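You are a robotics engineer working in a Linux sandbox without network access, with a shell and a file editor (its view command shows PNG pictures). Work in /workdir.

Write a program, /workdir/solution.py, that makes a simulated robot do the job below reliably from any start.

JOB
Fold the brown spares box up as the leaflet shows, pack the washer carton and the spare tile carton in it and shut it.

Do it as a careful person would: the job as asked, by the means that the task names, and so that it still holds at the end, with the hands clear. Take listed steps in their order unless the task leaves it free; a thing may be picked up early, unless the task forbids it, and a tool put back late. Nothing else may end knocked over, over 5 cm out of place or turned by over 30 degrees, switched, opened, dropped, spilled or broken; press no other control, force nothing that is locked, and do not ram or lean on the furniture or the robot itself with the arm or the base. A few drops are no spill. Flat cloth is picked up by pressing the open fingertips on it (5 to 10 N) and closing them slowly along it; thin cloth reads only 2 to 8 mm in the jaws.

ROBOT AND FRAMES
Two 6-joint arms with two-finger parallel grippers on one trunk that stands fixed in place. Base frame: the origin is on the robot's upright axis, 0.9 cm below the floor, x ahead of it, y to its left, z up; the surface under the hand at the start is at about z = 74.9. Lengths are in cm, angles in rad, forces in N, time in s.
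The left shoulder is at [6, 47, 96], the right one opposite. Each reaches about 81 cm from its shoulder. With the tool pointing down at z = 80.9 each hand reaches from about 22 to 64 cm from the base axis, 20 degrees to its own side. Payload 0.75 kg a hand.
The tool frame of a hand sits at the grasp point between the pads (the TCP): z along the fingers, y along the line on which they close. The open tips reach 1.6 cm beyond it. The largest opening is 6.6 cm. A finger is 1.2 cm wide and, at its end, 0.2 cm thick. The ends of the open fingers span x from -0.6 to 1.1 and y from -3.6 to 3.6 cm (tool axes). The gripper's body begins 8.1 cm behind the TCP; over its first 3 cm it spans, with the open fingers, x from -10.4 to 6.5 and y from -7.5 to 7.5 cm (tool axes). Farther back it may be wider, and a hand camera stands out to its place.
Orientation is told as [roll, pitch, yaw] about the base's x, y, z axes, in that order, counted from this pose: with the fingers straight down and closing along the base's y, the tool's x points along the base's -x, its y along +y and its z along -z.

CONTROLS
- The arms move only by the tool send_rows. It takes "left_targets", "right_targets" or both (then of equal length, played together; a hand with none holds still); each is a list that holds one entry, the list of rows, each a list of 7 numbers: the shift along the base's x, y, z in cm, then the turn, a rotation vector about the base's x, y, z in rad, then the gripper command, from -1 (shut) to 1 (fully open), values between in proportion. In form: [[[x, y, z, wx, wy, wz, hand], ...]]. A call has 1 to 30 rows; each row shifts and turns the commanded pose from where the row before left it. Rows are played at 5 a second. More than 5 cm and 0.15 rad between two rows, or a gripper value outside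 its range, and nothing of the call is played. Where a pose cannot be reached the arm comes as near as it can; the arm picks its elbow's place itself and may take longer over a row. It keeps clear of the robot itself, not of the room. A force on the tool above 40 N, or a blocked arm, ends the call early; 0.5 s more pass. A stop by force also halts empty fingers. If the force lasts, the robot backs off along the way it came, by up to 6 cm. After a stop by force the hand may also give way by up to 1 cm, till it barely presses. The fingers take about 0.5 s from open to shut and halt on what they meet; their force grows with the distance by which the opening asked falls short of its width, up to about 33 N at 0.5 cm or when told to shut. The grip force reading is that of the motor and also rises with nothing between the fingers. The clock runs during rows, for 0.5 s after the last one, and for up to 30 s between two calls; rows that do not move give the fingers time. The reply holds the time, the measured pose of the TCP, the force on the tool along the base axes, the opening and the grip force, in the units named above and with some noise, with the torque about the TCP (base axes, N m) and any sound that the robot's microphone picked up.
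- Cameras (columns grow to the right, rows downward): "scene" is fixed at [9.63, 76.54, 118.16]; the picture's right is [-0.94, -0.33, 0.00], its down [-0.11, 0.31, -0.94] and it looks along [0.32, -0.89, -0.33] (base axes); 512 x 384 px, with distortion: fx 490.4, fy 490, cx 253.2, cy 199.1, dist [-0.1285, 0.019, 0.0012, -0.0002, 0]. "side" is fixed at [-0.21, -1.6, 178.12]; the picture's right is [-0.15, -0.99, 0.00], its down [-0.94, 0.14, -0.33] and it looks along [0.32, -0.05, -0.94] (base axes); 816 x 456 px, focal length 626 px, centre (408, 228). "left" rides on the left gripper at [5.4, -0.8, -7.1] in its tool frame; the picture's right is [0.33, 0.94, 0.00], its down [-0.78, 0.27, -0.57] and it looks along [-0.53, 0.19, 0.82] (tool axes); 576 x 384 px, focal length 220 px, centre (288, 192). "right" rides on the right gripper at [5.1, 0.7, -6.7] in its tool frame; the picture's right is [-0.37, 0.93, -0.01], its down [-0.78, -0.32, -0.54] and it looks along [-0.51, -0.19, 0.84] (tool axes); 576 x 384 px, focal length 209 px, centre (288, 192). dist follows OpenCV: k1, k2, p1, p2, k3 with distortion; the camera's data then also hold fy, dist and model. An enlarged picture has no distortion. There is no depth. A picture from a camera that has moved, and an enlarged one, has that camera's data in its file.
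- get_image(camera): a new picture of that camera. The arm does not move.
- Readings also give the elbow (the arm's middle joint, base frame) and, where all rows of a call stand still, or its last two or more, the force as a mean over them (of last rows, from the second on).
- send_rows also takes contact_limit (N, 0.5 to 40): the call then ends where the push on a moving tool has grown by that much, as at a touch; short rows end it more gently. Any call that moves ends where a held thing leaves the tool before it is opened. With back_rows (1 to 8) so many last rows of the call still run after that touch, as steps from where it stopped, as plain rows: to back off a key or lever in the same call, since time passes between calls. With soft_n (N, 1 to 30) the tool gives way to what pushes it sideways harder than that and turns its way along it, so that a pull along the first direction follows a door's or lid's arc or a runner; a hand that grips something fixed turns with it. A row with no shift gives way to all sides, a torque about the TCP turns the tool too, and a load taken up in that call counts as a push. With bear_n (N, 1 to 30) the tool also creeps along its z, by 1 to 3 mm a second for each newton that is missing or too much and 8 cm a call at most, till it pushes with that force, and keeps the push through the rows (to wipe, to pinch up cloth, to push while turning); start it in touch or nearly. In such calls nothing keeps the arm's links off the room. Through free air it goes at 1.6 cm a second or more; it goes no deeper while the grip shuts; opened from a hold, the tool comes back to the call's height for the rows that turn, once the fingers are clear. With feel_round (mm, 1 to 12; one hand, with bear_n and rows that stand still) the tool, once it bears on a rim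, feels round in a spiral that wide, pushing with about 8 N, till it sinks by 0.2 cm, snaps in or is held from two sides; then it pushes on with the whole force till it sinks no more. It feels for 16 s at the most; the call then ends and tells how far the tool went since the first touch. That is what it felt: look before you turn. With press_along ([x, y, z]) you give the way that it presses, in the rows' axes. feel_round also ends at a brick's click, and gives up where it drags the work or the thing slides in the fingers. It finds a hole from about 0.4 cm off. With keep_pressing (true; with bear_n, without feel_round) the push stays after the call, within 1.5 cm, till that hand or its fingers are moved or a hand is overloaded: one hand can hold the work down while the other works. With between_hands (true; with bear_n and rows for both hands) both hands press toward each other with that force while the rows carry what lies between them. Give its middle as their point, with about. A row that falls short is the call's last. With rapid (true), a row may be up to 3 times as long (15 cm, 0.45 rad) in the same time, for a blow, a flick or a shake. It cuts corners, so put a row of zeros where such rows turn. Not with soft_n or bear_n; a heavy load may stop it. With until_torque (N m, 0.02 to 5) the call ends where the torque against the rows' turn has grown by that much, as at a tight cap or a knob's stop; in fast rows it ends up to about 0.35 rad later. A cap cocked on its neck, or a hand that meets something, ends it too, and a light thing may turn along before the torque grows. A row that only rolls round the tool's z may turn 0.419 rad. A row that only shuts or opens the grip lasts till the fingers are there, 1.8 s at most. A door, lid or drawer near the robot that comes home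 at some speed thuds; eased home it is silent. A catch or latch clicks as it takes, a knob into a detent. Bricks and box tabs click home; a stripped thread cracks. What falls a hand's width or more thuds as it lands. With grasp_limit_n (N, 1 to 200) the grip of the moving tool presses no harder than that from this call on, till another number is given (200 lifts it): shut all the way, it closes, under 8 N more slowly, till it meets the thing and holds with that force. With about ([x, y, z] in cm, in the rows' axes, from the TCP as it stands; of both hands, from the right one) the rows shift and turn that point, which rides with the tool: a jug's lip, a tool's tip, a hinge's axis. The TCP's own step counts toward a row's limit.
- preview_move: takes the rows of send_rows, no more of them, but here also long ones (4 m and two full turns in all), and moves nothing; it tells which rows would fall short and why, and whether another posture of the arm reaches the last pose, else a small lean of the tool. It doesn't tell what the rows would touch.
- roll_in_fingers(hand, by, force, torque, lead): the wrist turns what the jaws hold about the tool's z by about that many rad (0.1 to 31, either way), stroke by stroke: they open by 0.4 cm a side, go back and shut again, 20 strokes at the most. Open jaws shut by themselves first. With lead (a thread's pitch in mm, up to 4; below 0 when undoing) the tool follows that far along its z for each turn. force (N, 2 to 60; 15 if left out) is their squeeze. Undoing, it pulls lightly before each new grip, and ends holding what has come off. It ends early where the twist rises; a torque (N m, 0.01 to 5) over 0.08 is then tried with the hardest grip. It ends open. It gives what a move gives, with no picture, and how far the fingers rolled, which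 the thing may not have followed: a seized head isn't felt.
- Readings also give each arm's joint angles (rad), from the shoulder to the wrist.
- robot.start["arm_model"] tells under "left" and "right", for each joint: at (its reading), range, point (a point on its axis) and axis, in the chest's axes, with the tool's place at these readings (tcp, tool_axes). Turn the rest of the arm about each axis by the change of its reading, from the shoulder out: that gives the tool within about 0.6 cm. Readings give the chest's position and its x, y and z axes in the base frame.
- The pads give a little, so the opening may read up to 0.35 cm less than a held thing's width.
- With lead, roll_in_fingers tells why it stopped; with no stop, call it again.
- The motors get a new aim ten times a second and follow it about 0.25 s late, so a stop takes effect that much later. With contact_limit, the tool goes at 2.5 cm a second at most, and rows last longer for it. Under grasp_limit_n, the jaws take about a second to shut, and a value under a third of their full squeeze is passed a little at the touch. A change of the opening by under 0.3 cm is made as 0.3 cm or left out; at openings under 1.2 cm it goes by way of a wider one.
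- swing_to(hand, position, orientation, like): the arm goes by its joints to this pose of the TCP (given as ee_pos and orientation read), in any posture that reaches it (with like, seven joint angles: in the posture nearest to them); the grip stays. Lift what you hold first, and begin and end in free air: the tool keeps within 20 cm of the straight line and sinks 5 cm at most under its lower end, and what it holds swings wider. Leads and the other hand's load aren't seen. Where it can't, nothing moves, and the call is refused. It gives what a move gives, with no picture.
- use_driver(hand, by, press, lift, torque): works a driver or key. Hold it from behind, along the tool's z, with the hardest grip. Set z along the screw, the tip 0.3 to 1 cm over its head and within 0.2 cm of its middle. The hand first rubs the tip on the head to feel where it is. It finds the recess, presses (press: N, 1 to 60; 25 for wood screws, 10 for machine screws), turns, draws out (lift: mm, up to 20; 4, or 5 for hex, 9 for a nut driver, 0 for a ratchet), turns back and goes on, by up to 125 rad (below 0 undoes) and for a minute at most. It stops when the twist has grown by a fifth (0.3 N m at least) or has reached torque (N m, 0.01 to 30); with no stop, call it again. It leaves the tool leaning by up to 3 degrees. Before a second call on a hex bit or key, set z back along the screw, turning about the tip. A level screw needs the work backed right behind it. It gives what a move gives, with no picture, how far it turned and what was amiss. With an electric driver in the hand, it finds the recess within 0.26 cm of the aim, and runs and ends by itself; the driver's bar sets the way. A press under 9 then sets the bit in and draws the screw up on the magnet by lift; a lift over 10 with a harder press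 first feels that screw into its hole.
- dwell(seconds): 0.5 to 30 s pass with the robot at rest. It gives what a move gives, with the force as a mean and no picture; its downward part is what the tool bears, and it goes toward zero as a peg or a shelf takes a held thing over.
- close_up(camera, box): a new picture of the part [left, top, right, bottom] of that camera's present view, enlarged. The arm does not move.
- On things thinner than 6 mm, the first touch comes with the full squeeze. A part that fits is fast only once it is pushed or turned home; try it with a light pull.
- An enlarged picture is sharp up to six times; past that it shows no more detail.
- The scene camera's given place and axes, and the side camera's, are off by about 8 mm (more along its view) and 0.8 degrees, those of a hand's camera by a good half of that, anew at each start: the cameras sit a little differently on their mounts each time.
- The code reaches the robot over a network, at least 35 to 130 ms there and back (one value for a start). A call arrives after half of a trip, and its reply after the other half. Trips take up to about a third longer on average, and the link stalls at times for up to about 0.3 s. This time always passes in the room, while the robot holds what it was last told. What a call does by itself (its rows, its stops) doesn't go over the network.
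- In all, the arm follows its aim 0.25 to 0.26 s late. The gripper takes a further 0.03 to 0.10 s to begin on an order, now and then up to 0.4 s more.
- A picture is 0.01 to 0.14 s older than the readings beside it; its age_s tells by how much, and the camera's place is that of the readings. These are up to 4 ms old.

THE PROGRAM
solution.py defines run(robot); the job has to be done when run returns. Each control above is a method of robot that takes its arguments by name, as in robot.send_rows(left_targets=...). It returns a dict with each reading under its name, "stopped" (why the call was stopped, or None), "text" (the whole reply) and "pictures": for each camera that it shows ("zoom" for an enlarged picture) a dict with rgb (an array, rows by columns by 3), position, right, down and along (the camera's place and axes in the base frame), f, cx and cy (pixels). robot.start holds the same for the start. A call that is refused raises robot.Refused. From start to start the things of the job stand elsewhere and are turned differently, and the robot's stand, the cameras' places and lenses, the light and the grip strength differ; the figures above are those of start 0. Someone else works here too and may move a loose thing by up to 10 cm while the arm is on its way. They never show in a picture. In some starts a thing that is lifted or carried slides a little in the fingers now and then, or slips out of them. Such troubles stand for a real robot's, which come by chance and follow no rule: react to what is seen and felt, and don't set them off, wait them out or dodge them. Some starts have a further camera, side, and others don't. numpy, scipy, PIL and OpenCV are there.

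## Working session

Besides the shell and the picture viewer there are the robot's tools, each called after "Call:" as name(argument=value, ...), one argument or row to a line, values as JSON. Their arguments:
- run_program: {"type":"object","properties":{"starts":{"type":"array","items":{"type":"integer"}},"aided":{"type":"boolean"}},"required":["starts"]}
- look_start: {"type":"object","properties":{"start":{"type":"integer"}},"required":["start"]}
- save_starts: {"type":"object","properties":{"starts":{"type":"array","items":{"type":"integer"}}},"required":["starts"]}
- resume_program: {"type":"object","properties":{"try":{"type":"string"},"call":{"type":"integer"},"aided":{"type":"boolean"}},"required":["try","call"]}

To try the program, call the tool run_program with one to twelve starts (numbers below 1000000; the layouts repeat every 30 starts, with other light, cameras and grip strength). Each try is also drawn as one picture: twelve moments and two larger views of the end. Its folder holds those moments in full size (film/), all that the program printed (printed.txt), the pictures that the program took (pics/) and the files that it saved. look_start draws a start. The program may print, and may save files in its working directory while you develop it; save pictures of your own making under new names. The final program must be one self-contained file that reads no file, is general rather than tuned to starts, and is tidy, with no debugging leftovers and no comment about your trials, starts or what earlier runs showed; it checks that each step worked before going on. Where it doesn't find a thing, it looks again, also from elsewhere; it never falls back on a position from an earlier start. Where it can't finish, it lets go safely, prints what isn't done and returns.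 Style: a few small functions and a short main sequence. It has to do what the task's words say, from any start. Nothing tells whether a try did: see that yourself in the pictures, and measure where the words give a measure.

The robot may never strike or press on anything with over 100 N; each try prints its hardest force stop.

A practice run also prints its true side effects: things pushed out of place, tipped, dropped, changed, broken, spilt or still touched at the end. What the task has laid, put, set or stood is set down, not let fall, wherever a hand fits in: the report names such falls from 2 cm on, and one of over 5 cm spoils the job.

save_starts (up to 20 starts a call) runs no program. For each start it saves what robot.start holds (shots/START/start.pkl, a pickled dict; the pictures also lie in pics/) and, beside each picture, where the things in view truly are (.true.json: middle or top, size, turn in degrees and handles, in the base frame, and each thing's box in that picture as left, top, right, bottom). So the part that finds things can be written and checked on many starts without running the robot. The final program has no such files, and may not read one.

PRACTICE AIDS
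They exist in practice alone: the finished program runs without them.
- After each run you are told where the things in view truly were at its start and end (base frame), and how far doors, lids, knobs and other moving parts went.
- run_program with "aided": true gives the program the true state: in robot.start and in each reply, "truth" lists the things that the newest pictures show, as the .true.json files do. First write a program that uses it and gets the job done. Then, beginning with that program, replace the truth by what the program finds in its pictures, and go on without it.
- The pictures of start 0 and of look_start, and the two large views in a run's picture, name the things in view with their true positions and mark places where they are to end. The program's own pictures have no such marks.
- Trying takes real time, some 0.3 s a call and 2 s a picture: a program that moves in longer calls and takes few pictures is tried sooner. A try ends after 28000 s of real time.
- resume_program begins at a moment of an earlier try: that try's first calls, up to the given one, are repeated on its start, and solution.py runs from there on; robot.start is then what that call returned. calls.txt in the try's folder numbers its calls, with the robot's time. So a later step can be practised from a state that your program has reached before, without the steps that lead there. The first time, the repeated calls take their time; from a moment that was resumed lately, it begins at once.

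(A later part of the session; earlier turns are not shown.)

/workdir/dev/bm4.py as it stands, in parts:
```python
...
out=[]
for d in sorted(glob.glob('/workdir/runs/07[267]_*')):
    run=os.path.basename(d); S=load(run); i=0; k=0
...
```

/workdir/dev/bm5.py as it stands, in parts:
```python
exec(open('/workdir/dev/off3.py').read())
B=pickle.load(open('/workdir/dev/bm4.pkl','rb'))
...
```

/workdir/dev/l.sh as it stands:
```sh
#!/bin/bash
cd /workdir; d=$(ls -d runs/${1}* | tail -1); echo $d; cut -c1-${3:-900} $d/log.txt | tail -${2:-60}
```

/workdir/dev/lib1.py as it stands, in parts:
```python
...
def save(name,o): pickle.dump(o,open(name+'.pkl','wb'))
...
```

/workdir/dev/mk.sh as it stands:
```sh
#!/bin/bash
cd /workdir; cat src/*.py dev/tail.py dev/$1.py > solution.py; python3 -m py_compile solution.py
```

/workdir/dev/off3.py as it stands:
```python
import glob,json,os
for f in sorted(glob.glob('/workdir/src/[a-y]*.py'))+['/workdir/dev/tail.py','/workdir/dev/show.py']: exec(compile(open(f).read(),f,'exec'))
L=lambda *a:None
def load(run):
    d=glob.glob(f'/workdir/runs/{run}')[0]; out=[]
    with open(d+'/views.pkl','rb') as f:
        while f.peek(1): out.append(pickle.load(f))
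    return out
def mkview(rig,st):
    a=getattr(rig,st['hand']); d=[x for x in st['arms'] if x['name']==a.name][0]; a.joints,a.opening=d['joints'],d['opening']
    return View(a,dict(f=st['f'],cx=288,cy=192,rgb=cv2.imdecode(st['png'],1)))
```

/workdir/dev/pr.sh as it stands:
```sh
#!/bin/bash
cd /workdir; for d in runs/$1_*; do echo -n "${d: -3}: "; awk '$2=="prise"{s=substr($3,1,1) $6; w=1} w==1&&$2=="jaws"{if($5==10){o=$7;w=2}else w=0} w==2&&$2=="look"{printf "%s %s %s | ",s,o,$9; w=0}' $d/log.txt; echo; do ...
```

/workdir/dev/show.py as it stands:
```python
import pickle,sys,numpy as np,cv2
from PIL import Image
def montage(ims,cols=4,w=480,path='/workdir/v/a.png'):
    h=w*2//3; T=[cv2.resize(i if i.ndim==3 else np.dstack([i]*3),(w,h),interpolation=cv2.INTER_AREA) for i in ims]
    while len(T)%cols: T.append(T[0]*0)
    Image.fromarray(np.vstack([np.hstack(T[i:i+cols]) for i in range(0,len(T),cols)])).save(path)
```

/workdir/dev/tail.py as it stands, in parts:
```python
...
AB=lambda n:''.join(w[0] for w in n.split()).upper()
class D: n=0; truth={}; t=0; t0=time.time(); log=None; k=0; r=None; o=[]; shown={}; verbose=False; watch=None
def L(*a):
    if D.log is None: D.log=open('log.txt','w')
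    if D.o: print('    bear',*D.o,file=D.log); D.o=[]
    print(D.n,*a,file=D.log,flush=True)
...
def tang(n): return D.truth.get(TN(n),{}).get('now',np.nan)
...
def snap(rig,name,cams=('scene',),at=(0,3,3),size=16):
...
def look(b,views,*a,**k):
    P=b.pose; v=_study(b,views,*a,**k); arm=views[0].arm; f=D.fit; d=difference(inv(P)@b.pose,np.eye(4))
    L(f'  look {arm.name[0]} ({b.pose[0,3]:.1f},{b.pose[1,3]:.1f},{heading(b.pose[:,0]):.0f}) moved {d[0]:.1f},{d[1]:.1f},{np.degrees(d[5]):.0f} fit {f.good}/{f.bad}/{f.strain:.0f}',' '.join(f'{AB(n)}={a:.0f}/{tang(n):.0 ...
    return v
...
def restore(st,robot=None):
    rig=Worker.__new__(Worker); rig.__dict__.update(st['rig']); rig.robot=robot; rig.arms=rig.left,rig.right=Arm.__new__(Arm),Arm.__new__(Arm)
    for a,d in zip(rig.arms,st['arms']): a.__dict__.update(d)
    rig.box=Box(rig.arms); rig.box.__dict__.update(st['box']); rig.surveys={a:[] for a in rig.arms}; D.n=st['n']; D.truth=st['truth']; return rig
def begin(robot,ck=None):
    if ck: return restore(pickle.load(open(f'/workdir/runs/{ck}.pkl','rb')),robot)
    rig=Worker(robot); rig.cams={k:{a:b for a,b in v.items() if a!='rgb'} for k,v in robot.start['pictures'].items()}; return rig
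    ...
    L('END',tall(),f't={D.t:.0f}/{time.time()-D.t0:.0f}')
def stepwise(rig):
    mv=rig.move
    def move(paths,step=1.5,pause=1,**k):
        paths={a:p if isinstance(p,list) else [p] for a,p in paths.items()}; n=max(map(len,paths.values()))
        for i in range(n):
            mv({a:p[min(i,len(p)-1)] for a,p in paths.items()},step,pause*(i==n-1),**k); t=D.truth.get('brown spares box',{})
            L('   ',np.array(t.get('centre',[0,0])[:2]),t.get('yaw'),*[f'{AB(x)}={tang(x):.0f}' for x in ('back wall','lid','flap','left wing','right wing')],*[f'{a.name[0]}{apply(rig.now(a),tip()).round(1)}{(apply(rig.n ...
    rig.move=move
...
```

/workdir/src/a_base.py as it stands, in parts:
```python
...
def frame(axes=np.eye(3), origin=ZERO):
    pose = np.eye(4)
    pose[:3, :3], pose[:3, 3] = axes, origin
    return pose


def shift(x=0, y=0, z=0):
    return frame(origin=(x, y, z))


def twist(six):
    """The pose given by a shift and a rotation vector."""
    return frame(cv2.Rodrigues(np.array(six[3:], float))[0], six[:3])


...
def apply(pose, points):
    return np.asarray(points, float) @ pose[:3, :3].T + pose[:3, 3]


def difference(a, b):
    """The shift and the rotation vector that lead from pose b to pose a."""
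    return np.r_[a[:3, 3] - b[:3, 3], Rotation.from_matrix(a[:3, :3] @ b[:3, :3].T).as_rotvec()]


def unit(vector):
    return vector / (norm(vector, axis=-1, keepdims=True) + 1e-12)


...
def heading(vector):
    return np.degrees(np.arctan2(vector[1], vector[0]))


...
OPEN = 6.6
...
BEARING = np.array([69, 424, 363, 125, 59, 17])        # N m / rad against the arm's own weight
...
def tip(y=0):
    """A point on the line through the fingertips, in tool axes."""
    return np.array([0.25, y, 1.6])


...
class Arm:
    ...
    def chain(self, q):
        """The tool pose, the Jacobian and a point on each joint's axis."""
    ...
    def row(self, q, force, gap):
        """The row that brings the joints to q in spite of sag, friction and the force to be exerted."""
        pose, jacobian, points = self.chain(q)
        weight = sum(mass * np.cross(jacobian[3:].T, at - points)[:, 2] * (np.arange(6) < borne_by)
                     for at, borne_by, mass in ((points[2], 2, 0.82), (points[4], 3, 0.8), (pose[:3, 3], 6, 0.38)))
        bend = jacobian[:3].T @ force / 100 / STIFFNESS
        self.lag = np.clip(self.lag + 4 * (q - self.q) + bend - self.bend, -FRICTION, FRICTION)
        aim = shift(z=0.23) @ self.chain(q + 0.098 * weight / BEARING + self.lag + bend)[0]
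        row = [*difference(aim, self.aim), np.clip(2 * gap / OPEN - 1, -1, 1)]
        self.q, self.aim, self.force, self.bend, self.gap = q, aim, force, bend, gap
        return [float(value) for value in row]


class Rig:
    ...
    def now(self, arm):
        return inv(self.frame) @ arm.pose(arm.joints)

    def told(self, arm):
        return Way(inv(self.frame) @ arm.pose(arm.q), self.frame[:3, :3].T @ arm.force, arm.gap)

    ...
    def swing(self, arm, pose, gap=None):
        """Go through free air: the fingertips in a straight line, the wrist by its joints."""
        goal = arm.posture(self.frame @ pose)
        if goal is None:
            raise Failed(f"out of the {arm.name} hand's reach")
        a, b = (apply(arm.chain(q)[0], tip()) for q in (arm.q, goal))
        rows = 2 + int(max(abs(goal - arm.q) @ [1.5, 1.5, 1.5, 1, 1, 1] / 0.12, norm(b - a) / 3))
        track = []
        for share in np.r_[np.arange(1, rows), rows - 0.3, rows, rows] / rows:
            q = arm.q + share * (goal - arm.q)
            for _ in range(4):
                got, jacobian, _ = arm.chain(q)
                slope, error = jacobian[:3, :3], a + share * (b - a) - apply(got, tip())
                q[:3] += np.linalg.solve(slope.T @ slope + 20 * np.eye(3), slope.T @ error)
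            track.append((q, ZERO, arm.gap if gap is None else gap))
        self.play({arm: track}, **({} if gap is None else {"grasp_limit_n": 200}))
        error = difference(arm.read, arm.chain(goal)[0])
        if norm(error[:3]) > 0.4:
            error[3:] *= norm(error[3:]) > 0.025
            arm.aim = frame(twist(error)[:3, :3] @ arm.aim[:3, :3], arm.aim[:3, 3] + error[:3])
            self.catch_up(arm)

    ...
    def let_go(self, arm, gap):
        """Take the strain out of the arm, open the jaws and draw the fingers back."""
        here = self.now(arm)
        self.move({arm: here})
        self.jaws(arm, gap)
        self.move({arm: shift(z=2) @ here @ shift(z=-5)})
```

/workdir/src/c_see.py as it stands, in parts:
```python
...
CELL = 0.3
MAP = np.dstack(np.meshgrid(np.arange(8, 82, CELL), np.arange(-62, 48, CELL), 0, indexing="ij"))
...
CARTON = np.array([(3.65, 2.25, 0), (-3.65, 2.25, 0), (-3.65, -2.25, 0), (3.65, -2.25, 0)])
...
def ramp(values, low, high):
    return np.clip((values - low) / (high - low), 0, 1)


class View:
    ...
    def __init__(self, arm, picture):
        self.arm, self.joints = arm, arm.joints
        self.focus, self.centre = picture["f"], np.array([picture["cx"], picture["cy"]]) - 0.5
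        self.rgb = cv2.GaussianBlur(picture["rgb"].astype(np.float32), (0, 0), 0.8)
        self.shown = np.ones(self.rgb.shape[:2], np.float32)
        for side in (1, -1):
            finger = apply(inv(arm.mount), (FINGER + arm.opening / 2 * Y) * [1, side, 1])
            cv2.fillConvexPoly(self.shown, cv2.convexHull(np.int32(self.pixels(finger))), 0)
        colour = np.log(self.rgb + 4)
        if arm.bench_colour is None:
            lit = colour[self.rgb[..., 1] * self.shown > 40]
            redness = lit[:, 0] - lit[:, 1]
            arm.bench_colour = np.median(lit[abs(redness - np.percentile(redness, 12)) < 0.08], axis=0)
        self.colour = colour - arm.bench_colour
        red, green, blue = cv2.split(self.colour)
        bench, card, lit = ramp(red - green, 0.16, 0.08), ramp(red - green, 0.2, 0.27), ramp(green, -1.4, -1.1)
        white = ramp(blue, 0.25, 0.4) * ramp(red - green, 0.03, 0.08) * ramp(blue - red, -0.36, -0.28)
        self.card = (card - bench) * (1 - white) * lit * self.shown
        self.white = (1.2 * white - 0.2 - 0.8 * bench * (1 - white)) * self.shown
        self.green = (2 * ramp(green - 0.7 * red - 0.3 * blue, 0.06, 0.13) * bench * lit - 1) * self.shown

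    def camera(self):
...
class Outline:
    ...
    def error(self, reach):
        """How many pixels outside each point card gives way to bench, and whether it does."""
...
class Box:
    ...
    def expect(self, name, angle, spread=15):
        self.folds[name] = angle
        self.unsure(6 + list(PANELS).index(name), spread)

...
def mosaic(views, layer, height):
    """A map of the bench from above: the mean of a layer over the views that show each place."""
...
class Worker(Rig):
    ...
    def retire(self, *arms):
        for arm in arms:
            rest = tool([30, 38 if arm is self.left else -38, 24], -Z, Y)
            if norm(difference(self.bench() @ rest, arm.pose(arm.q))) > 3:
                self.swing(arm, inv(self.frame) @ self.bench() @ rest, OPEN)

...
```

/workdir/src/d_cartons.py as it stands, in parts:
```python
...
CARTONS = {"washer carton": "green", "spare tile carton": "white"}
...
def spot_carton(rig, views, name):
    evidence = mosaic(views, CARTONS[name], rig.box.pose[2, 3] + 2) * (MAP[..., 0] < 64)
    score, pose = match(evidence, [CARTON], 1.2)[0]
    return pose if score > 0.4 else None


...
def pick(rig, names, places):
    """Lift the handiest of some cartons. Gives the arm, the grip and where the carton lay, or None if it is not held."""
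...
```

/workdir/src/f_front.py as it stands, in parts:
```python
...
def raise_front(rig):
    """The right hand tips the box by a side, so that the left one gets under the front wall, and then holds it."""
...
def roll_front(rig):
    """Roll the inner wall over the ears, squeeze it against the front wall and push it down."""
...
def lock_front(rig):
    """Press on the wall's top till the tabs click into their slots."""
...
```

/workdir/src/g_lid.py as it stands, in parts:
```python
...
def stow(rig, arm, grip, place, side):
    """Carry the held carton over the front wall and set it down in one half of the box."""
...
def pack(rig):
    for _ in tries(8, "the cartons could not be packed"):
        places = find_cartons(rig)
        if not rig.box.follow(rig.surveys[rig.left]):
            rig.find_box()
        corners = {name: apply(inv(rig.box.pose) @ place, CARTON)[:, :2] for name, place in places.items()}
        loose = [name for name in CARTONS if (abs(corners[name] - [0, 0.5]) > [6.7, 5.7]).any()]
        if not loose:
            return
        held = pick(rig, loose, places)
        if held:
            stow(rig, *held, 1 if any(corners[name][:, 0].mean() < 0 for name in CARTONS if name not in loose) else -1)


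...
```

```bash
cd /workdir && python3 - <<'EOF'
import re
def sub(f,a,b):
    s=open(f).read(); assert s.count(a)==1,(f,a,s.count(a)); open(f,'w').write(s.replace(a,b))
sub('src/a_base.py','''def unit(vector):''','''def nudged(pose, six):
    return frame(twist(six)[:3, :3] @ pose[:3, :3], pose[:3, 3] + six[:3])


def unit(vector):''')
sub('src/a_base.py','''        aim = shift(z=0.23) @ self.chain(q + 0.098 * weight / BEARING + self.lag + bend)[0]
        row = [*difference(aim, self.aim), np.clip(2 * gap / OPEN - 1, -1, 1)]
        self.q, self.aim, self.force, self.bend, self.gap = q, aim, force, bend, gap
        return [float(value) for value in row]
''','''        step = difference(shift(z=0.23) @ self.chain(q + 0.098 * weight / BEARING + self.lag + bend)[0], self.aim)
        step /= max(1, norm(step[:3]) / 4.9, norm(step[3:]) / 0.149)
        self.q, self.aim, self.force, self.bend, self.gap = q, nudged(self.aim, step), force, bend, gap
        return [*step.tolist(), float(np.clip(2 * gap / OPEN - 1, -1, 1))]
''')
sub('src/a_base.py','''frame(twist(error)[:3, :3] @ arm.aim[:3, :3], arm.aim[:3, 3] + error[:3])''','nudged(arm.aim, error)')
sub('src/c_see.py','''        self.white = (1.2 * white - 0.2 - 0.8 * bench * (1 - white)) * self.shown
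        self.green = (2 * ramp(green - 0.7 * red - 0.3 * blue, 0.06, 0.13) * bench * lit - 1) * self.shown
''','''        self.white = (2 * white - 1) * self.shown
        vivid = ramp(green - 0.7 * red - 0.3 * blue, 0.06, 0.13) * bench * lit
        self.green = (2 * cv2.morphologyEx(vivid, cv2.MORPH_CLOSE, np.ones((9, 9))) - 1) * self.shown
''')
sub('src/d_cartons.py','''    evidence = mosaic(views, CARTONS[name], rig.box.pose[2, 3] + 2) * (MAP[..., 0] < 64)
    score, pose = match(evidence, [CARTON], 1.2)[0]
    return pose if score > 0.4 else None
''','''    """Where the views show a carton, or None. Much larger patches of its colour, like the leaflet, do not count."""
    evidence, brush = mosaic(views, CARTONS[name], rig.box.pose[2, 3] + 2), np.ones((3, 3))
    _, patches, sizes, _ = cv2.connectedComponentsWithStats(cv2.erode(np.uint8(evidence > 0.2), brush))
    large = (sizes[:, 2:4].max(1) * CELL > 12)[patches] & (patches > 0)
    evidence[(cv2.dilate(np.uint8(large), brush) > 0) | (abs(MAP - [38, 10, 0]) > [26, 34, 1]).any(2)] = 0
    score, pose = match(evidence, [CARTON], 1.5)[0]
    return pose if score > 0.53 else None
''')
EOF
cat > dev/sub.py <<'EOF'
def sub(f,a,b):
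    f='/workdir/src/'+[x for x in __import__('os').listdir('/workdir/src') if x.startswith(f)][0]
    s=open(f).read(); assert s.count(a)==1,(f,a,s.count(a)); open(f,'w').write(s.replace(a,b))
EOF
cat > dev/u18.py <<'EOF'
exec(open('/workdir/dev/off3.py').read())
import re
_m=match
def match(*a):
    r=_m(*a); D.sc=r[0]; return r
for d in sorted(glob.glob('/workdir/runs/07[267]_*')):
    run=os.path.basename(d); S=load(run); o=[]
    for n in [int(l.split()[0]) for l in open(d+'/log.txt') if re.match(r'\d+ pick',l)][:5]:
        st=[s for s in S if s['n']>n][0]; rig=restore(st); v=mkview(rig,st); at=apply(v.arm.pose(v.joints),[0,0,9])
        c=[(norm(np.subtract(D.truth[x]['centre'][:2],at[:2])),x) for x in CARTONS if x in D.truth]
        if not c or min(c)[0]>4: continue
        name=min(c)[1]; spot_carton(rig,[v],name); t=D.truth[name]
        o.append(f"{name[0]}{st['hand'][0]} {D.sc[0]:.2f} {norm(D.sc[1][:2,3]-t['centre'][:2]):.1f} {(heading(D.sc[1][:,0])-t['yaw']+90)%180-90:.0f} |")
    print(run[-2:],*o)
EOF
time python3 dev/u18.py; sed -n '/CK fold_sides/,$p' runs/077_start76/log.txt | cut -c1-220 | head -24
```

```text
30 wl 0.73 0.4 2 | sl 0.77 1.0 3 | wl 0.73 0.2 -2 | sl 0.79 0.3 -2 |
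33 sl 0.79 0.1 1 | sl 0.79 0.2 3 | wl 0.79 0.3 0 | wl 0.75 0.3 4 | sl 0.80 0.1 0 |
35 wl 0.78 0.4 -3 | sl 0.76 0.2 2 | wl 0.77 0.6 0 | sl 0.76 0.7 2 | sl 0.76 0.8 -1 |
39 wl 0.78 0.3 2 | sr 0.72 0.1 -2 | sl 0.79 0.3 -1 | wl 0.79 0.5 2 | sl 0.78 0.4 0 |
45 wl 0.77 0.6 1 | sl 0.78 0.9 2 | sl 0.78 0.9 0 | wl 0.76 0.8 8 | sl 0.77 1.0 5 |
52 wl 0.72 0.6 -4 | wl 0.71 0.8 2 | sl 0.77 0.9 -5 |
31 sl 0.76 0.3 0 |
34 wl 0.73 0.3 -3 | sl 0.71 0.3 1 | wl 0.72 0.2 -5 | sl 0.70 0.1 0 |
38 wl 0.74 0.3 -8 | sl 0.79 0.4 -1 |
40 wl 0.74 0.5 1 | sl 0.78 0.6 4 | sl 0.78 0.8 -3 | wl 0.71 0.6 -5 |
48 sl 0.70 0.6 -1 | wl 0.72 0.8 3 |
55 wl 0.79 0.1 0 | sl 0.76 0.5 1 | sl 0.76 0.4 5 |
57 wl 0.75 0.8 1 | sl 0.75 0.8 5 |
58 wl 0.78 0.4 0 | sl 0.77 0.7 1 |
61 sl 0.76 0.4 -4 | wl 0.76 0.3 5 | sl 0.77 0.4 -3 |
68 wl 0.76 0.2 8 | sl 0.79 0.2 -1 | wl 0.76 0.2 -7 | sl 0.78 0.4 5 |
76 wl 0.72 1.0 -5 | sl 0.68 0.9 2 |
79 wl 0.80 0.3 -3 | sl 0.71 0.2 5 | wl 0.78 0.2 -3 | sl 0.64 0.1 -1 |
80 wl 0.75 0.2 2 | wl 0.75 0.4 -1 | sl 0.77 0.3 -1 |
82 wl 0.72 0.6 -4 | wl 0.72 0.6 0 | sl 0.76 0.9 -5 |
85 wl 0.79 0.2 0 | sl 0.80 0.5 1 | sl 0.79 0.4 1 | wl 0.79 0.4 0 |
87 wl 0.74 0.8 1 | sl 0.77 0.5 5 | wl 0.77 0.3 -4 | sl 0.79 0.4 -1 |
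88 wl 0.79 0.2 0 | sl 0.77 0.6 1 | wl 0.78 0.2 8 | sl 0.75 0.2 2 |
393 CK fold_sides RS=77 LS=82 t=958/760
397 fold_ear right right back ear 136 t=973/766
403 fold_ear right left back ear 136 t=1003/800
412   jaws l 0 200 -> 0.0 16.8 [-1.79  2.01 -3.2 ] [-0.01  0.02  0.26]
426   look r (34.9,1.6,-179) moved 0.1,-0.1,1 fit 248/0/2 RS=75/74 LS=78/77 RBE=87/87 LBE=83/82
430 fold_ear left right front ear 136 t=1104/876
436 fold_ear left left front ear 136 t=1134/908
445   jaws r 0 200 -> 0.0 17.7 [-2.32 -1.17 -3.1 ] [0.18 0.06 0.37]
456   look l (34.7,1.3,-179) moved 0.3,0.3,-0 fit 234/3/1 RFE=95/84 LFE=83/82
456 CK fold_ears RS=74 LS=77 RFE=84 LFE=82 RBE=87 LBE=82 t=1212/971
456 raise_front t=1212/971
463   jaws r 0 18 -> 0.21 18.9 [1.23 2.59 0.5 ] [-0.02  0.11 -0.18]
467 roll_front t=1257/1001
472   jaws l 0 200 -> 0.84 18.3 [-1.55  5.32 -1.7 ] [ 0.22  0.24 -0.12]
476 lock_front t=1275/1031
497   look l (34.5,1.2,180) moved 0.2,0.1,-1 fit 241/26/7 FW=46/45 WT=59/51 IW=54/61 RS=76/80 LS=80/83
497 raise_front t=1340/1091
504   jaws r 0 18 -> 0.2 22.5 [1.49 2.8  0.7 ] [-0.03  0.13 -0.12]
508 roll_front t=1383/1126
511   !! stopped stopped in row 8 (left hand): the force on the tool passed its limit at 40 N (the readings are from after the 
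511 TROUBLE play < move < roll_front < fold_front < carry_out stopped in row 8 (left hand): the force on the tool passed its limit at 40 N (the readings FW=85 WT=65 IW=46 RS=92 LS=85 RFE=110 LFE=89 RBE=86 LBE=82 RW=1
533   look r (34.6,0.9,179) moved -0.1,0.2,-1 fit 275/4/5 FW=53/51 WT=55/52 IW=51/55
533 raise_front t=1452/1189
539   jaws r 0 18 -> 0.2 22.9 [2.23 3.74 1.8 ] [ 0.01 -0.06 -0.08]
real	0m32.478s
user	0m31.898s
sys	0m0.656s
```

```bash
cd /workdir && for d in runs/07[267]_*; do echo "$(basename $d) $(sed -n '/roll_front/,/CK fold_front/p' $d/log.txt | head -6 | grep -vE 'CK|look' | sed -E 's/ t=.*//; s/ +/ /g; s/!! heard//' | cut -c1-70 | tr '\n' '|')"; done; sed -n '456,482p' runs/077_start76/calls.txt | cut -c1-200
```

```text
072_start30 453 roll_front|457 !! stopped stopped in row 7 (left hand): the held thing left the t|459 jaws l 0 200 -> 0.84 29.4 [-3.06 3.14 -2.6 ] [-0.31 0.24 0.82]|463 lock_front|467  click, click|
072_start33 467 roll_front|471 !! stopped stopped in row 7 (left hand): the held thing left the t|473 jaws l 0 200 -> 0.84 23.9 [-0.48 3.8 -4.2 ] [-0.04 0.24 0.5 ]|477 lock_front|481  click, click|
072_start35 520 roll_front|524 !! stopped stopped in row 7 (left hand): the held thing left the t|526 jaws l 0 200 -> 0.82 25.7 [-1.07 2.22 0.3 ] [0.06 0.04 0.5 ]|530 lock_front|534  click, click|
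072_start39 464 roll_front|468 !! stopped stopped in row 7 (left hand): the held thing left the t|470 jaws l 0 200 -> 0.85 20.2 [-0.46 1.12 0. ] [-0.03 0.12 0.71]|474 lock_front|478  click, click|
072_start45 546 roll_front|551 jaws l 0 200 -> 0.82 33.0 [-3.77 6.57 0.1 ] [ 0.22 0.15 -0.08]|555 lock_front|558  click, click|
072_start52 473 roll_front|477 !! stopped stopped in row 7 (left hand): the held thing left the t|479 jaws l 0 200 -> 0.82 31.1 [-0.44 3.31 0.1 ] [0.01 0.24 0.42]|483 lock_front|487  click, click|
076_start31 
076_start34 602 roll_front|606 !! stopped stopped in row 7 (left hand): the held thing left the t|608 jaws l 0 200 -> 0.82 33.4 [ 0.05 3.9 -3.8 ] [0.05 0.09 0.44]|612 lock_front|616  click, click|
076_start38 
076_start40 489 roll_front|493 !! stopped stopped in row 7 (left hand): the held thing left the t|495 jaws l 0 200 -> 0.84 26.6 [-1.33 4.29 0.4 ] [0.12 0.2 0.48]|499 lock_front|503  click, click|
076_start48 
076_start55 
076_start57 
076_start58 
077_start61 447 roll_front|451 !! stopped stopped in row 7 (left hand): the held thing left the t|453  click, click|453 jaws l 0 200 -> 0.84 22.3 [-1.22 2.64 -4.4 ] [0.03 0.27 0.58]|457 lock_front|
077_start68 516 roll_front|520 !! stopped stopped in row 7 (left hand): the held thing left the t|522 jaws l 0 200 -> 0.82 31.9 [-0.79 2.4 -4.8 ] [-0.08 0.14 0.49]|526 lock_front|530  click, click|
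077_start76 467 roll_front|472 jaws l 0 200 -> 0.84 18.3 [-1.55 5.32 -1.7 ] [ 0.22 0.24 -0.12]|476 lock_front|497 raise_front|504 jaws r 0 18 -> 0.2 22.5 [1.49 2.8 0.7 ] [-0.03 0.13 -0.12]|
077_start79 536 roll_front|540 !! stopped stopped in row 7 (left hand): the held thing left the t|542 jaws l 0 200 -> 0.84 22.0 [1.72 1.98 0. ] [0.12 0.11 0.37]|546 lock_front|550  click, click|
077_start80 481 roll_front|485 !! stopped stopped in row 7 (left hand): the held thing left the t|487 jaws l 0 200 -> 0.81 31.6 [-0.23 2.71 -5.9 ] [0.03 0.15 0.43]|491 lock_front|495  click, click|
077_start82 482 roll_front|486 !! stopped stopped in row 7 (left hand): the held thing left the t|488 jaws l 0 200 -> 0.84 20.3 [-1.4 3.54 -0. ] [0.12 0.22 0.38]|492 lock_front|496  click, click|
077_start85 660 roll_front|665 jaws l 0 200 -> 0.84 31.1 [-0.77 5.11 0.5 ] [0.07 0.37 0.29]|669 lock_front|672  click, click|
077_start87 493 roll_front|497 !! stopped stopped in row 7 (left hand): the held thing left the t|499 jaws l 0 200 -> 0.83 26.5 [-0. 2.5 -0.1] [-0.28 0.19 0.88]|503 lock_front|508  click, click|
077_start88 504 roll_front|508 !! stopped stopped in row 7 (left hand): the held thing left the t|510 jaws l 0 200 -> 0.84 32.5 [-1.89 2.81 0.5 ] [-0.2 0.29 0.9 ]|511  click, click|514 lock_front|
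456 1212.4 s get_image
457 1221.4 s send_rows
458 1228.0 s send_rows
459 1230.8 s send_rows
460 1237.3 s send_rows
461 1243.0 s send_rows
462 1244.8 s send_rows
463 1247.5 s send_rows
464 1249.1 s send_rows
465 1251.2 s send_rows
466 1253.4 s send_rows
467 1256.8 s send_rows
468 1258.9 s send_rows
469 1262.1 s send_rows
470 1264.8 s send_rows
471 1266.8 s send_rows
472 1268.1 s send_rows
473 1270.1 s send_rows
474 1271.7 s send_rows
475 1273.0 s send_rows
476 1274.8 s send_rows
477 1280.1 s send_rows
478 1281.3 s send_rows
479 1282.8 s send_rows
480 1284.4 s send_rows
481 1285.9 s send_rows
482 1287.5 s send_rows
```

View /workdir/runs/077_start76/film.png

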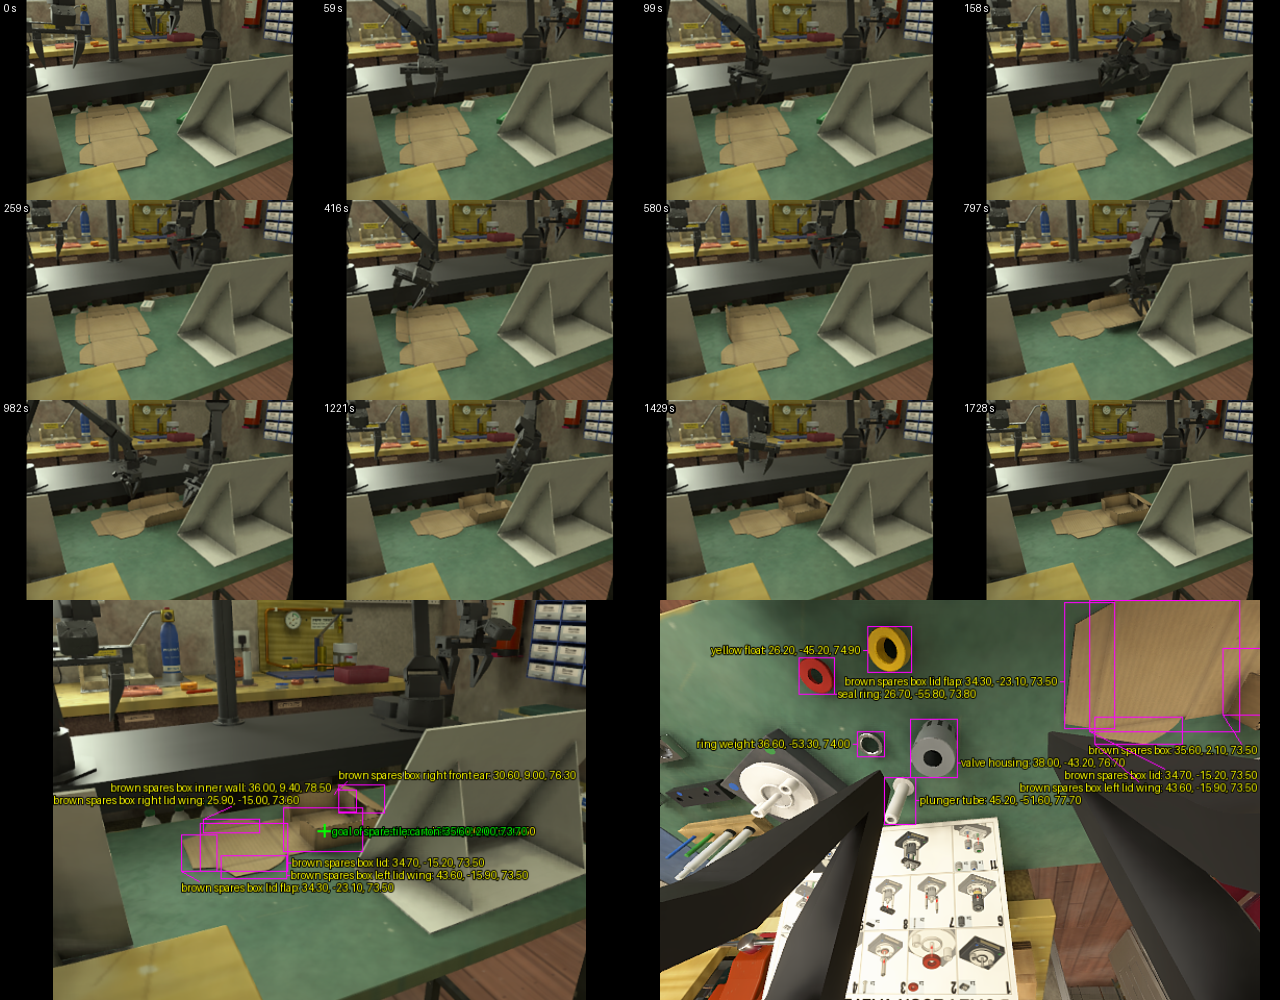

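```bash
cd /workdir && python3 - <<'EOF'
exec(open('dev/sub.py').read())
sub('g','''        loose = [name for name in CARTONS if (abs(corners[name] - [0, 0.5]) > [6.7, 5.7]).any()]
        if not loose:
            return
        held = pick(rig, loose, places)
        if held:
            stow(rig, *held, 1 if any(corners[name][:, 0].mean() < 0 for name in CARTONS if name not in loose) else -1)
''','''        packed = {name: xy[:, 0].mean() for name, xy in corners.items() if (abs(xy - [0, 0.5]) < [7, 5.7]).all()}
        if len(packed) == len(CARTONS):
            return
        in_middle = [name for name, x in packed.items() if abs(x) < 1.8]
        held = pick(rig, in_middle or CARTONS.keys() - packed, places)
        if held:
            stow(rig, *held, 1 if sum(packed.values()) < 0 else -1)
''')
s=open('dev/tail.py').read()
s=s.replace("def stepwise(rig):","def stepwise(rig,names=('back wall','lid','flap','left wing','right wing')):").replace("for x in ('back wall','lid','flap','left wing','right wing')],","for x in names],")
open('dev/tail.py','w').write(s)
EOF
cat > dev/g30.py <<'EOF'
def go(robot):
    rig=begin(robot,'077_start76/ck_fold_ears'); stepwise(rig,('front wall','wall top','inner wall','right side','left side','right front ear','left front ear'))
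    cams=('side','left','right') if 'side' in rig.cams else ('scene','left','right')
    for k in range(2):
        rig.frame=rig.box.pose
        for name in ("front wall", "wall top", "inner wall"): rig.box.expect(name, 50)
        raise_front(rig); snap(rig,'raised',cams,(0,-5,3),12)
        try: roll_front(rig)
        finally: snap(rig,'rolled',cams,(0,-5,3),12)
        lock_front(rig); snap(rig,'locked',cams,(0,-5,3),12)
        if 'click' in rig.heard: return
        rig.retire(rig.left); rig.let_go(rig.right,3); rig.look(rig.left)
EOF
dev/mk.sh g30
```

```text
(no output)
```

Call:
resume_program(
  try="077_start76",
  call=456,
  aided=true,
)

```text
start 76: the program ran to its end; ended at 1297 s after 49 calls; force stops 0; side effects: spares box right side is still touched; picture: runs/078_start76/film.png
truly, at the start (base frame, cm): brown spares box middle [34.0, -18.8, 73.5], turned -99.0 degrees; washer carton middle [44.6, 6.2, 74.4], turned 121.0 degrees; brown spares box inside top [34.2, -18.8, 73.7], turned -99.0 degrees; spare tile carton middle [27.3, -1.2, 74.4], turned 142.0 degrees; valve housing middle [38.0, -43.2, 76.7], turned -55.0 degrees; brown spares box right lid wing middle [50.0, -30.4, 73.5], turned to 0.0 degrees (shut 90.0, open 0.0); brown spares box right back ear middle [41.2, -30.0, 73.5], turned to 0.0 degrees (shut 90.0, open 0.0); plunger tube middle [45.2, -51.6, 77.7], turned -106.0 degrees; brown spares box lid middle [51.1, -21.6, 73.5], turned to -0.0 degrees (shut 90.0, open 0.0); brown spares box back wall middle [42.8, -20.2, 73.5], turned to -0.0 degrees (shut 90.0, open 0.0); brown spares box right side middle [32.4, -28.6, 73.5], turned to -0.0 degrees (shut 90.0, open 0.0); brown spares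 box lid flap middle [58.9, -22.8, 73.5], turned to 0.0 degrees (shut 90.0, open 0.0); brown spares box left front ear middle [26.5, -7.6, 73.5], turned to -0.0 degrees (shut 90.0, open 0.0); ring weight middle [36.6, -53.3, 74.0], turned -79.0 degrees; brown spares box left lid wing middle [52.8, -12.8, 73.5], turned to 0.0 degrees (shut 90.0, open 0.0); brown spares box left side middle [35.6, -9.0, 73.5], turned to -0.0 degrees (shut 90.0, open 0.0)
truly, at the end (base frame, cm): brown spares box middle [34.1, 2.0, 73.5], turned -178.0 degrees; washer carton middle [34.4, 28.7, 74.4], turned 135.0 degrees; brown spares box inside top [34.1, 1.8, 73.7], turned -178.0 degrees; spare tile carton middle [40.4, 35.2, 74.4], turned -170.0 degrees; brown spares box right side middle [26.5, 1.7, 75.8], turned to 89.7 degrees (shut 90.0, open 0.0); brown spares box wall top middle [34.0, 8.3, 78.1], turned to 80.8 degrees (shut 90.0, open 0.0); brown spares box right back ear middle [29.2, -4.7, 75.8], turned to 86.4 degrees (shut 90.0, open 0.0); brown spares box inner wall middle [34.0, 7.9, 75.9], turned to 98.2 degrees (shut 90.0, open 0.0); brown spares box right front ear middle [29.2, 8.2, 75.8], turned to 89.6 degrees (shut 90.0, open 0.0); brown spares box front wall middle [33.9, 8.6, 75.8], turned to 89.4 degrees (shut 90.0, open 0.0); brown spares box left front ear middle [38.8, 8.4, 75.9], turned to 89.6 degrees (shut 90.0, open 0.0); brown spares box back wall middle [34.4, -7.0, 73.6], turned to -0.2 degrees (shut 90.0, open 0.0); brown spares box left side middle [41.8, 2.2, 75.8], turned to 88.7 degrees (shut 90.0, open 0.0); brown spares box left back ear middle [39.5, -4.6, 75.9], turned to 82.1 degrees (shut 90.0, open 0.0); brown spares box right lid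 wing middle [25.7, -15.9, 73.6], turned to 0.8 degrees (shut 90.0, open 0.0); brown spares box lid middle [34.6, -15.4, 73.5], turned to 0.0 degrees (shut 90.0, open 0.0)
truly, parts that move: brown spares box right lid wing turns from 90 (shut) to 0 (open) degrees: 0 at the start, 0 to 0.8 on the way, 0.8 at the end; brown spares box right back ear turns from 90 (shut) to 0 (open) degrees: 0 at the start, 0 to 145.6 on the way, 86.4 at the end; brown spares box lid turns from 90 (shut) to 0 (open) degrees: -0 at the start, -0.1 to 3.4 on the way, 0 at the end; brown spares box back wall turns from 90 (shut) to 0 (open) degrees: -0 at the start, -0.7 to 14.1 on the way, -0.2 at the end; brown spares box right side turns from 90 (shut) to 0 (open) degrees: -0 at the start, -0 to 130.8 on the way, 89.7 at the end; brown spares box lid flap turns from 90 (shut) to 0 (open) degrees: 0 at the start, 0 to 0 on the way, 0 at the end; brown spares box left front ear turns from 90 (shut) to 0 (open) degrees: -0 at the start, -9.7 to 138.5 on the way, 89.6 at the end; brown spares box left lid wing turns from 90 (shut) to 0 (open) degrees: 0 at the start, 0 to 0 on the way, 0 at the end
```

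```bash
cd /workdir && dev/l.sh 078 60 260; python3 -c "
from PIL import Image; import glob,numpy as np
Image.fromarray(np.vstack([np.array(Image.open(f)) for f in sorted(glob.glob('runs/078*/snap*'))])).save('v/a.png')"
```

```text
runs/078_start76
456 raise_front t=0/856
462     [34.5  2. ] -179.0 FW=0 WT=0 IW=-0 RS=74 LS=77 RFE=84 LFE=82 r[8.2 0.7 1.4][ 0.   0.2 -0.2][1. 2. 2.]
463     [34.5  2. ] -179.0 FW=0 WT=0 IW=-0 RS=74 LS=77 RFE=84 LFE=82 r[7.7 0.6 1.4][ 0.   0.1 -0.2][2. 3. 0.]
464     [34.5  2. ] -179.0 FW=0 WT=0 IW=-0 RS=90 LS=77 RFE=84 LFE=82 r[7.6 0.6 1.4][-0.   0.1 -0.2][2. 2. 1.]
464   jaws r 0 18 -> 0.2 22.5 [1.72 2.38 1.2 ] [-0.02  0.13 -0.23]
465     [34.4  2. ] -178.0 FW=0 WT=0 IW=-0 RS=89 LS=77 RFE=84 LFE=82 r[7.7 1.  2.3][ 0.1  0.2 -0.2][-2. -3. -1.]
466     [34.3  1.7] -178.0 FW=0 WT=0 IW=-0 RS=89 LS=77 RFE=84 LFE=82 r[7.8 1.4 3.4][ 0.1  0.1 -0. ][ 1. -2.  3.]
467     [34.3  1.7] -178.0 FW=0 WT=0 IW=-0 RS=89 LS=77 RFE=84 LFE=82 l[  0.1 -17.5   1.9][ 0.1  0.  -0.1][ 2. -1.  2.]
468     [34.3  1.7] -178.0 FW=0 WT=0 IW=-0 RS=89 LS=77 RFE=84 LFE=82 l[  0.1 -13.4   1.1][ 0.1  0.1 -0.1][ 3. -2.  2.]
469     [34.4  1.8] -179.0 FW=12 WT=6 IW=5 RS=90 LS=77 RFE=84 LFE=82 r[7.7 0.9 2.4][ 0.1  0.1 -0.1][ 1.  1. -1.]
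470     [34.5  1.8] -180.0 FW=24 WT=9 IW=8 RS=90 LS=77 RFE=84 LFE=82 r[7.6 0.6 1.5][-0.   0.1 -0.1][1. 4. 3.]
471     [34.5  1.7] -180.0 FW=23 WT=8 IW=7 RS=89 LS=77 RFE=84 LFE=82 r[7.6 0.7 1.4][-0.   0.2 -0.2][-2. -2. 14.]
472     [34.5  1.7] -180.0 FW=47 WT=10 IW=9 RS=89 LS=77 RFE=86 LFE=82 l[ -0.2 -10.    2.5][-0.2 -0.   0. ][ 0. -3. -3.]
473     [34.5  1.7] 180.0 FW=85 WT=1 IW=1 RS=90 LS=77 RFE=89 LFE=88 l[-0.1 -6.9  3.7][-0.1  0.1  0.2][ 2. -6.  0.]
476 roll_front t=1258/894
477     [34.5  1.6] 179.0 FW=87 WT=5 IW=3 RS=89 LS=77 RFE=89 LFE=89 l[ 0.3 -8.4  6.6][ 0.3  0.3 -0.1][-3.  2. -3.]
478     [34.5  1.5] 179.0 FW=91 WT=24 IW=12 RS=89 LS=77 RFE=95 LFE=94 l[ 0.  -6.4  6.2][ 0.  -0.  -0.1][ 2. -7.  3.]
479     [34.5  1.5] 179.0 FW=91 WT=61 IW=13 RS=89 LS=83 RFE=98 LFE=99 l[ 0.  -5.1  4.6][ 0.  -0.1 -0.2][ 3. -7.  4.]
480     [34.5  1.5] 179.0 FW=91 WT=82 IW=13 RS=89 LS=88 RFE=97 LFE=98 l[ 0.  -4.8  3.8][ 0.  -0.1 -0.2][ 3. -5.  5.]
481     [34.5  1.5] 179.0 FW=91 WT=96 IW=23 RS=90 LS=90 RFE=94 LFE=93 l[-0.1 -4.8  2.9][-0.1  0.1  0.1][ 3. -4.  6.]
482     [34.5  1.5] 179.0 FW=91 WT=98 IW=37 RS=90 LS=90 RFE=93 LFE=92 l[-0.1 -4.5  1.7][-0.1  0.4  0.2][ 2. -2.  4.]
483     [34.5  1.5] 179.0 FW=90 WT=98 IW=41 RS=90 LS=90 RFE=91 LFE=90 l[-0.  -4.6  0.6][-0.   0.3  0.1][ 1. -1.  3.]
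484     [34.4  1.7] -179.0 FW=89 WT=79 IW=89 RS=90 LS=90 RFE=90 LFE=90 l[ 0.2 -5.6  0.3][ 0.2  0.4 -0.1][-4.  6. -3.]
485   !! stopped stopped in row 2 (left hand): the held thing left the tool; the commanded pose is now the measured one
486     [34.4  1.7] -180.0 FW=90 WT=78 IW=101 RS=92 LS=89 RFE=90 LFE=90 l[ 0.1 -6.   0.9][0.1 0.3 0.4][-2.  4. -0.]
487     [34.5  1.7] -180.0 FW=90 WT=79 IW=101 RS=92 LS=89 RFE=90 LFE=90 l[ 0.1 -6.   0.9][0.1 0.3 0.5][-1.  4. -0.]
487   jaws l 0 200 -> 0.85 19.1 [-0.56  3.81 -0.2 ] [0.05 0.29 0.45]
488     [34.1  2. ] -178.0 FW=90 WT=79 IW=101 RS=92 LS=89 RFE=90 LFE=90 l[ 0.5 -6.3  0.7][ 0.5 -0.3 -0.2][-3.  5. -1.]
489     [34.1  2. ] -179.0 FW=90 WT=79 IW=101 RS=92 LS=89 RFE=90 LFE=90 l[ 0.6 -6.3  0.9][ 0.  -0.   0.1][-3.  4. -2.]
490     [34.1  1.9] -179.0 FW=90 WT=80 IW=99 RS=90 LS=89 RFE=90 LFE=90 l[ 0.3 -6.   1.5][-0.2  0.3  0.8][-2.  3. -2.]
491     [34.1  1.9] -179.0 FW=90 WT=80 IW=99 RS=90 LS=89 RFE=90 LFE=90 l[ 0.2 -5.7  8.6][-0.3  0.6  0.9][ 1. -0. -2.]
494 lock_front t=1280/928
497     [34.1  1.9] -179.0 FW=90 WT=80 IW=99 RS=90 LS=89 RFE=90 LFE=90 l[-0.2 -6.3  5.5][-0.2 -0.1  0.2][ 0. -0.  1.]
498   !! heard click, click
498     [34.1  1.9] -179.0 FW=90 WT=81 IW=98 RS=90 LS=89 RFE=90 LFE=90 l[-0.  -6.5  4.8][-0.  -0.3 -0. ][-1. -1.  8.]
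499     [34.1  1.9] -179.0 FW=90 WT=81 IW=98 RS=90 LS=89 RFE=90 LFE=90 l[-0.  -6.4  4.8][-0.  -0.3 -0. ][-1.  0. 16.]
500     [34.1  1.9] -179.0 FW=89 WT=81 IW=98 RS=90 LS=89 RFE=90 LFE=90 l[-0.  -6.5  4.8][-0.  -0.3 -0. ][-1.  1. 19.]
501     [34.1  1.9] -179.0 FW=89 WT=81 IW=98 RS=90 LS=89 RFE=90 LFE=90 l[-0.  -6.5  4.8][-0.  -0.3 -0. ][-2.  2. 24.]
502     [34.1  2. ] -178.0 FW=89 WT=81 IW=98 RS=90 LS=89 RFE=90 LFE=90 l[-0.1 -6.2  8.8][-0.1 -0.  -0. ][-0. -1. -3.]
505 END FW=89 WT=81 IW=98 RS=90 LS=89 RFE=90 LFE=90 RBE=86 LBE=82 RW=1 t=1297/954
```

View /workdir/v/a.png

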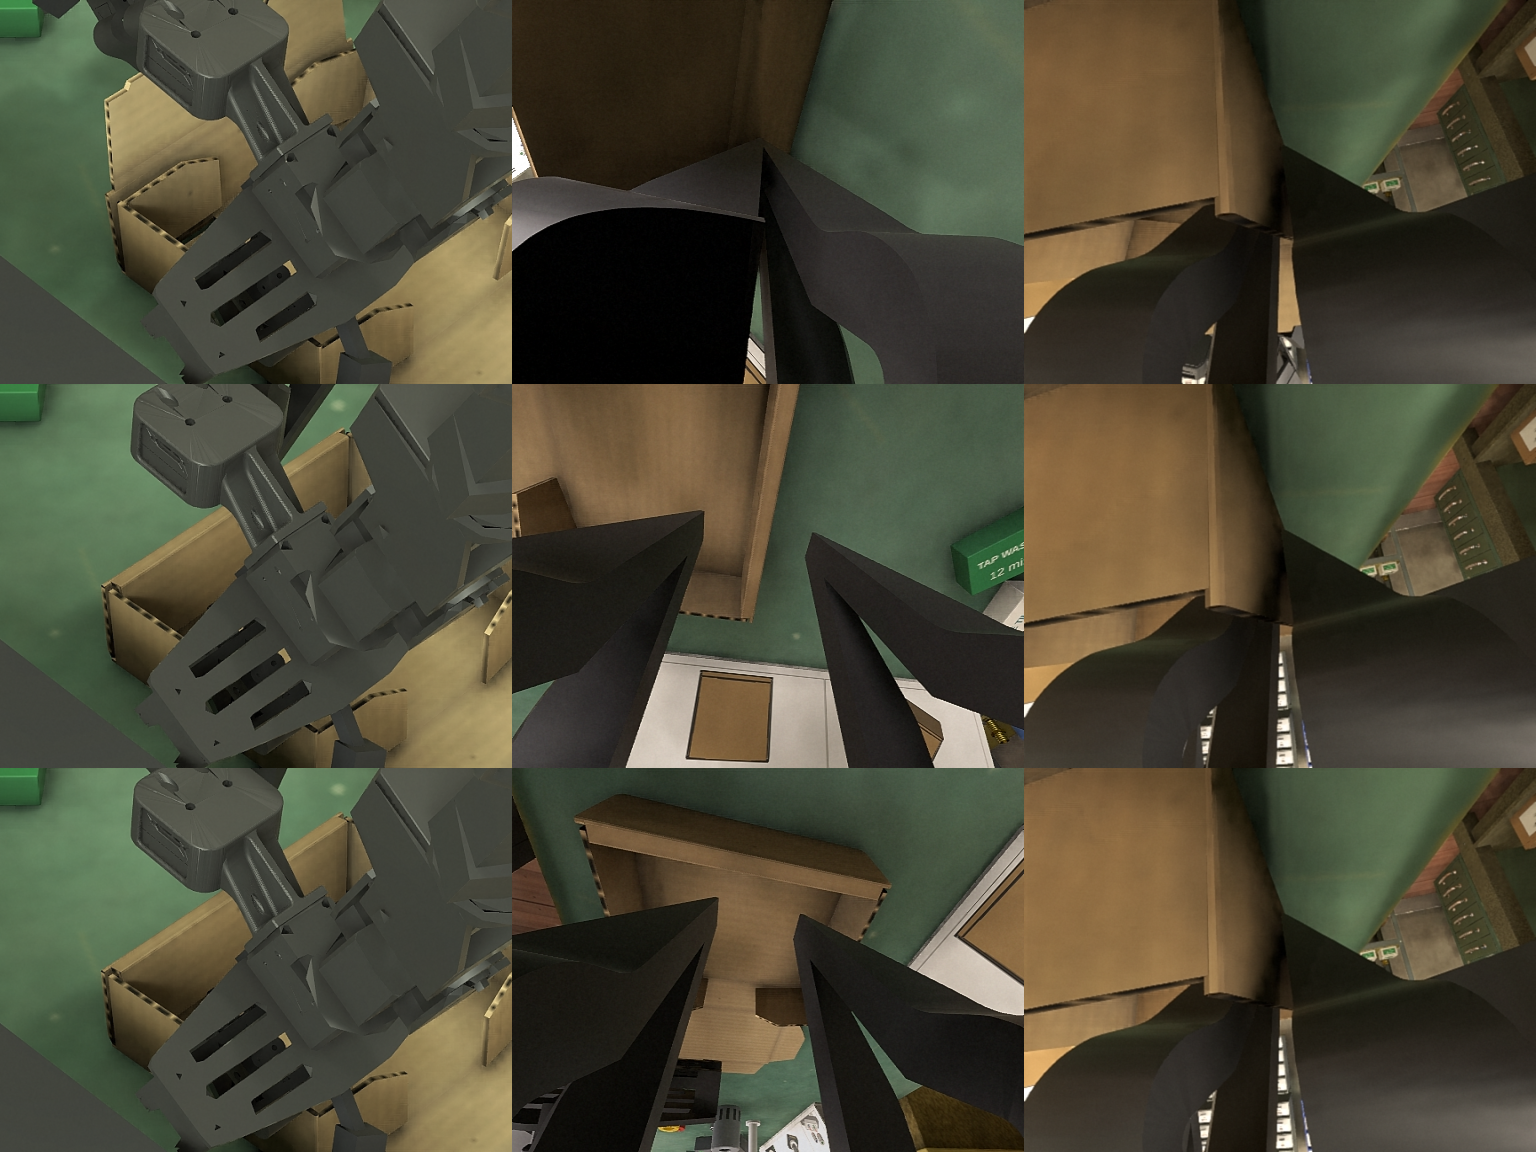

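```bash
cd /workdir && cat >> dev/tail.py <<'EOF'
FRONT=('front wall','wall top','inner wall','right side','left side','right front ear','left front ear')
def movewise(rig,names=FRONT):
    mv=rig.move
    def move(paths,*a,**k):
        try: mv(paths,*a,**k)
        finally:
            t=D.truth.get('brown spares box',{})
            L('   ',np.array(t.get('centre',[0,0])[:3]),t.get('yaw'),*[f'{AB(x)}={tang(x):.0f}' for x in names],*[f'{a.name[0]}{apply(rig.now(a),tip()).round(1)}{(apply(rig.now(a),tip())-apply(rig.told(a).pose,tip())).round(1)}{(rig.frame[:3,:3].T@a.felt).round()} {a.opening}' for a in paths])
    rig.move=move
EOF
cat > dev/g30.py <<'EOF'
def go(robot):
    rig=begin(robot,'077_start76/ck_fold_ears')
    for k in range(2):
        rig.frame=rig.box.pose
        for name in ("front wall", "wall top", "inner wall"): rig.box.expect(name, 50)
        raise_front(rig)
        if not k: movewise(rig)
        roll_front(rig)
        lock_front(rig)
        if 'click' in rig.heard: return
        rig.retire(rig.left); rig.let_go(rig.right,3); rig.look(rig.left)
        del rig.move; stepwise(rig,FRONT)
EOF
dev/mk.sh g30
```

```text
(no output)
```

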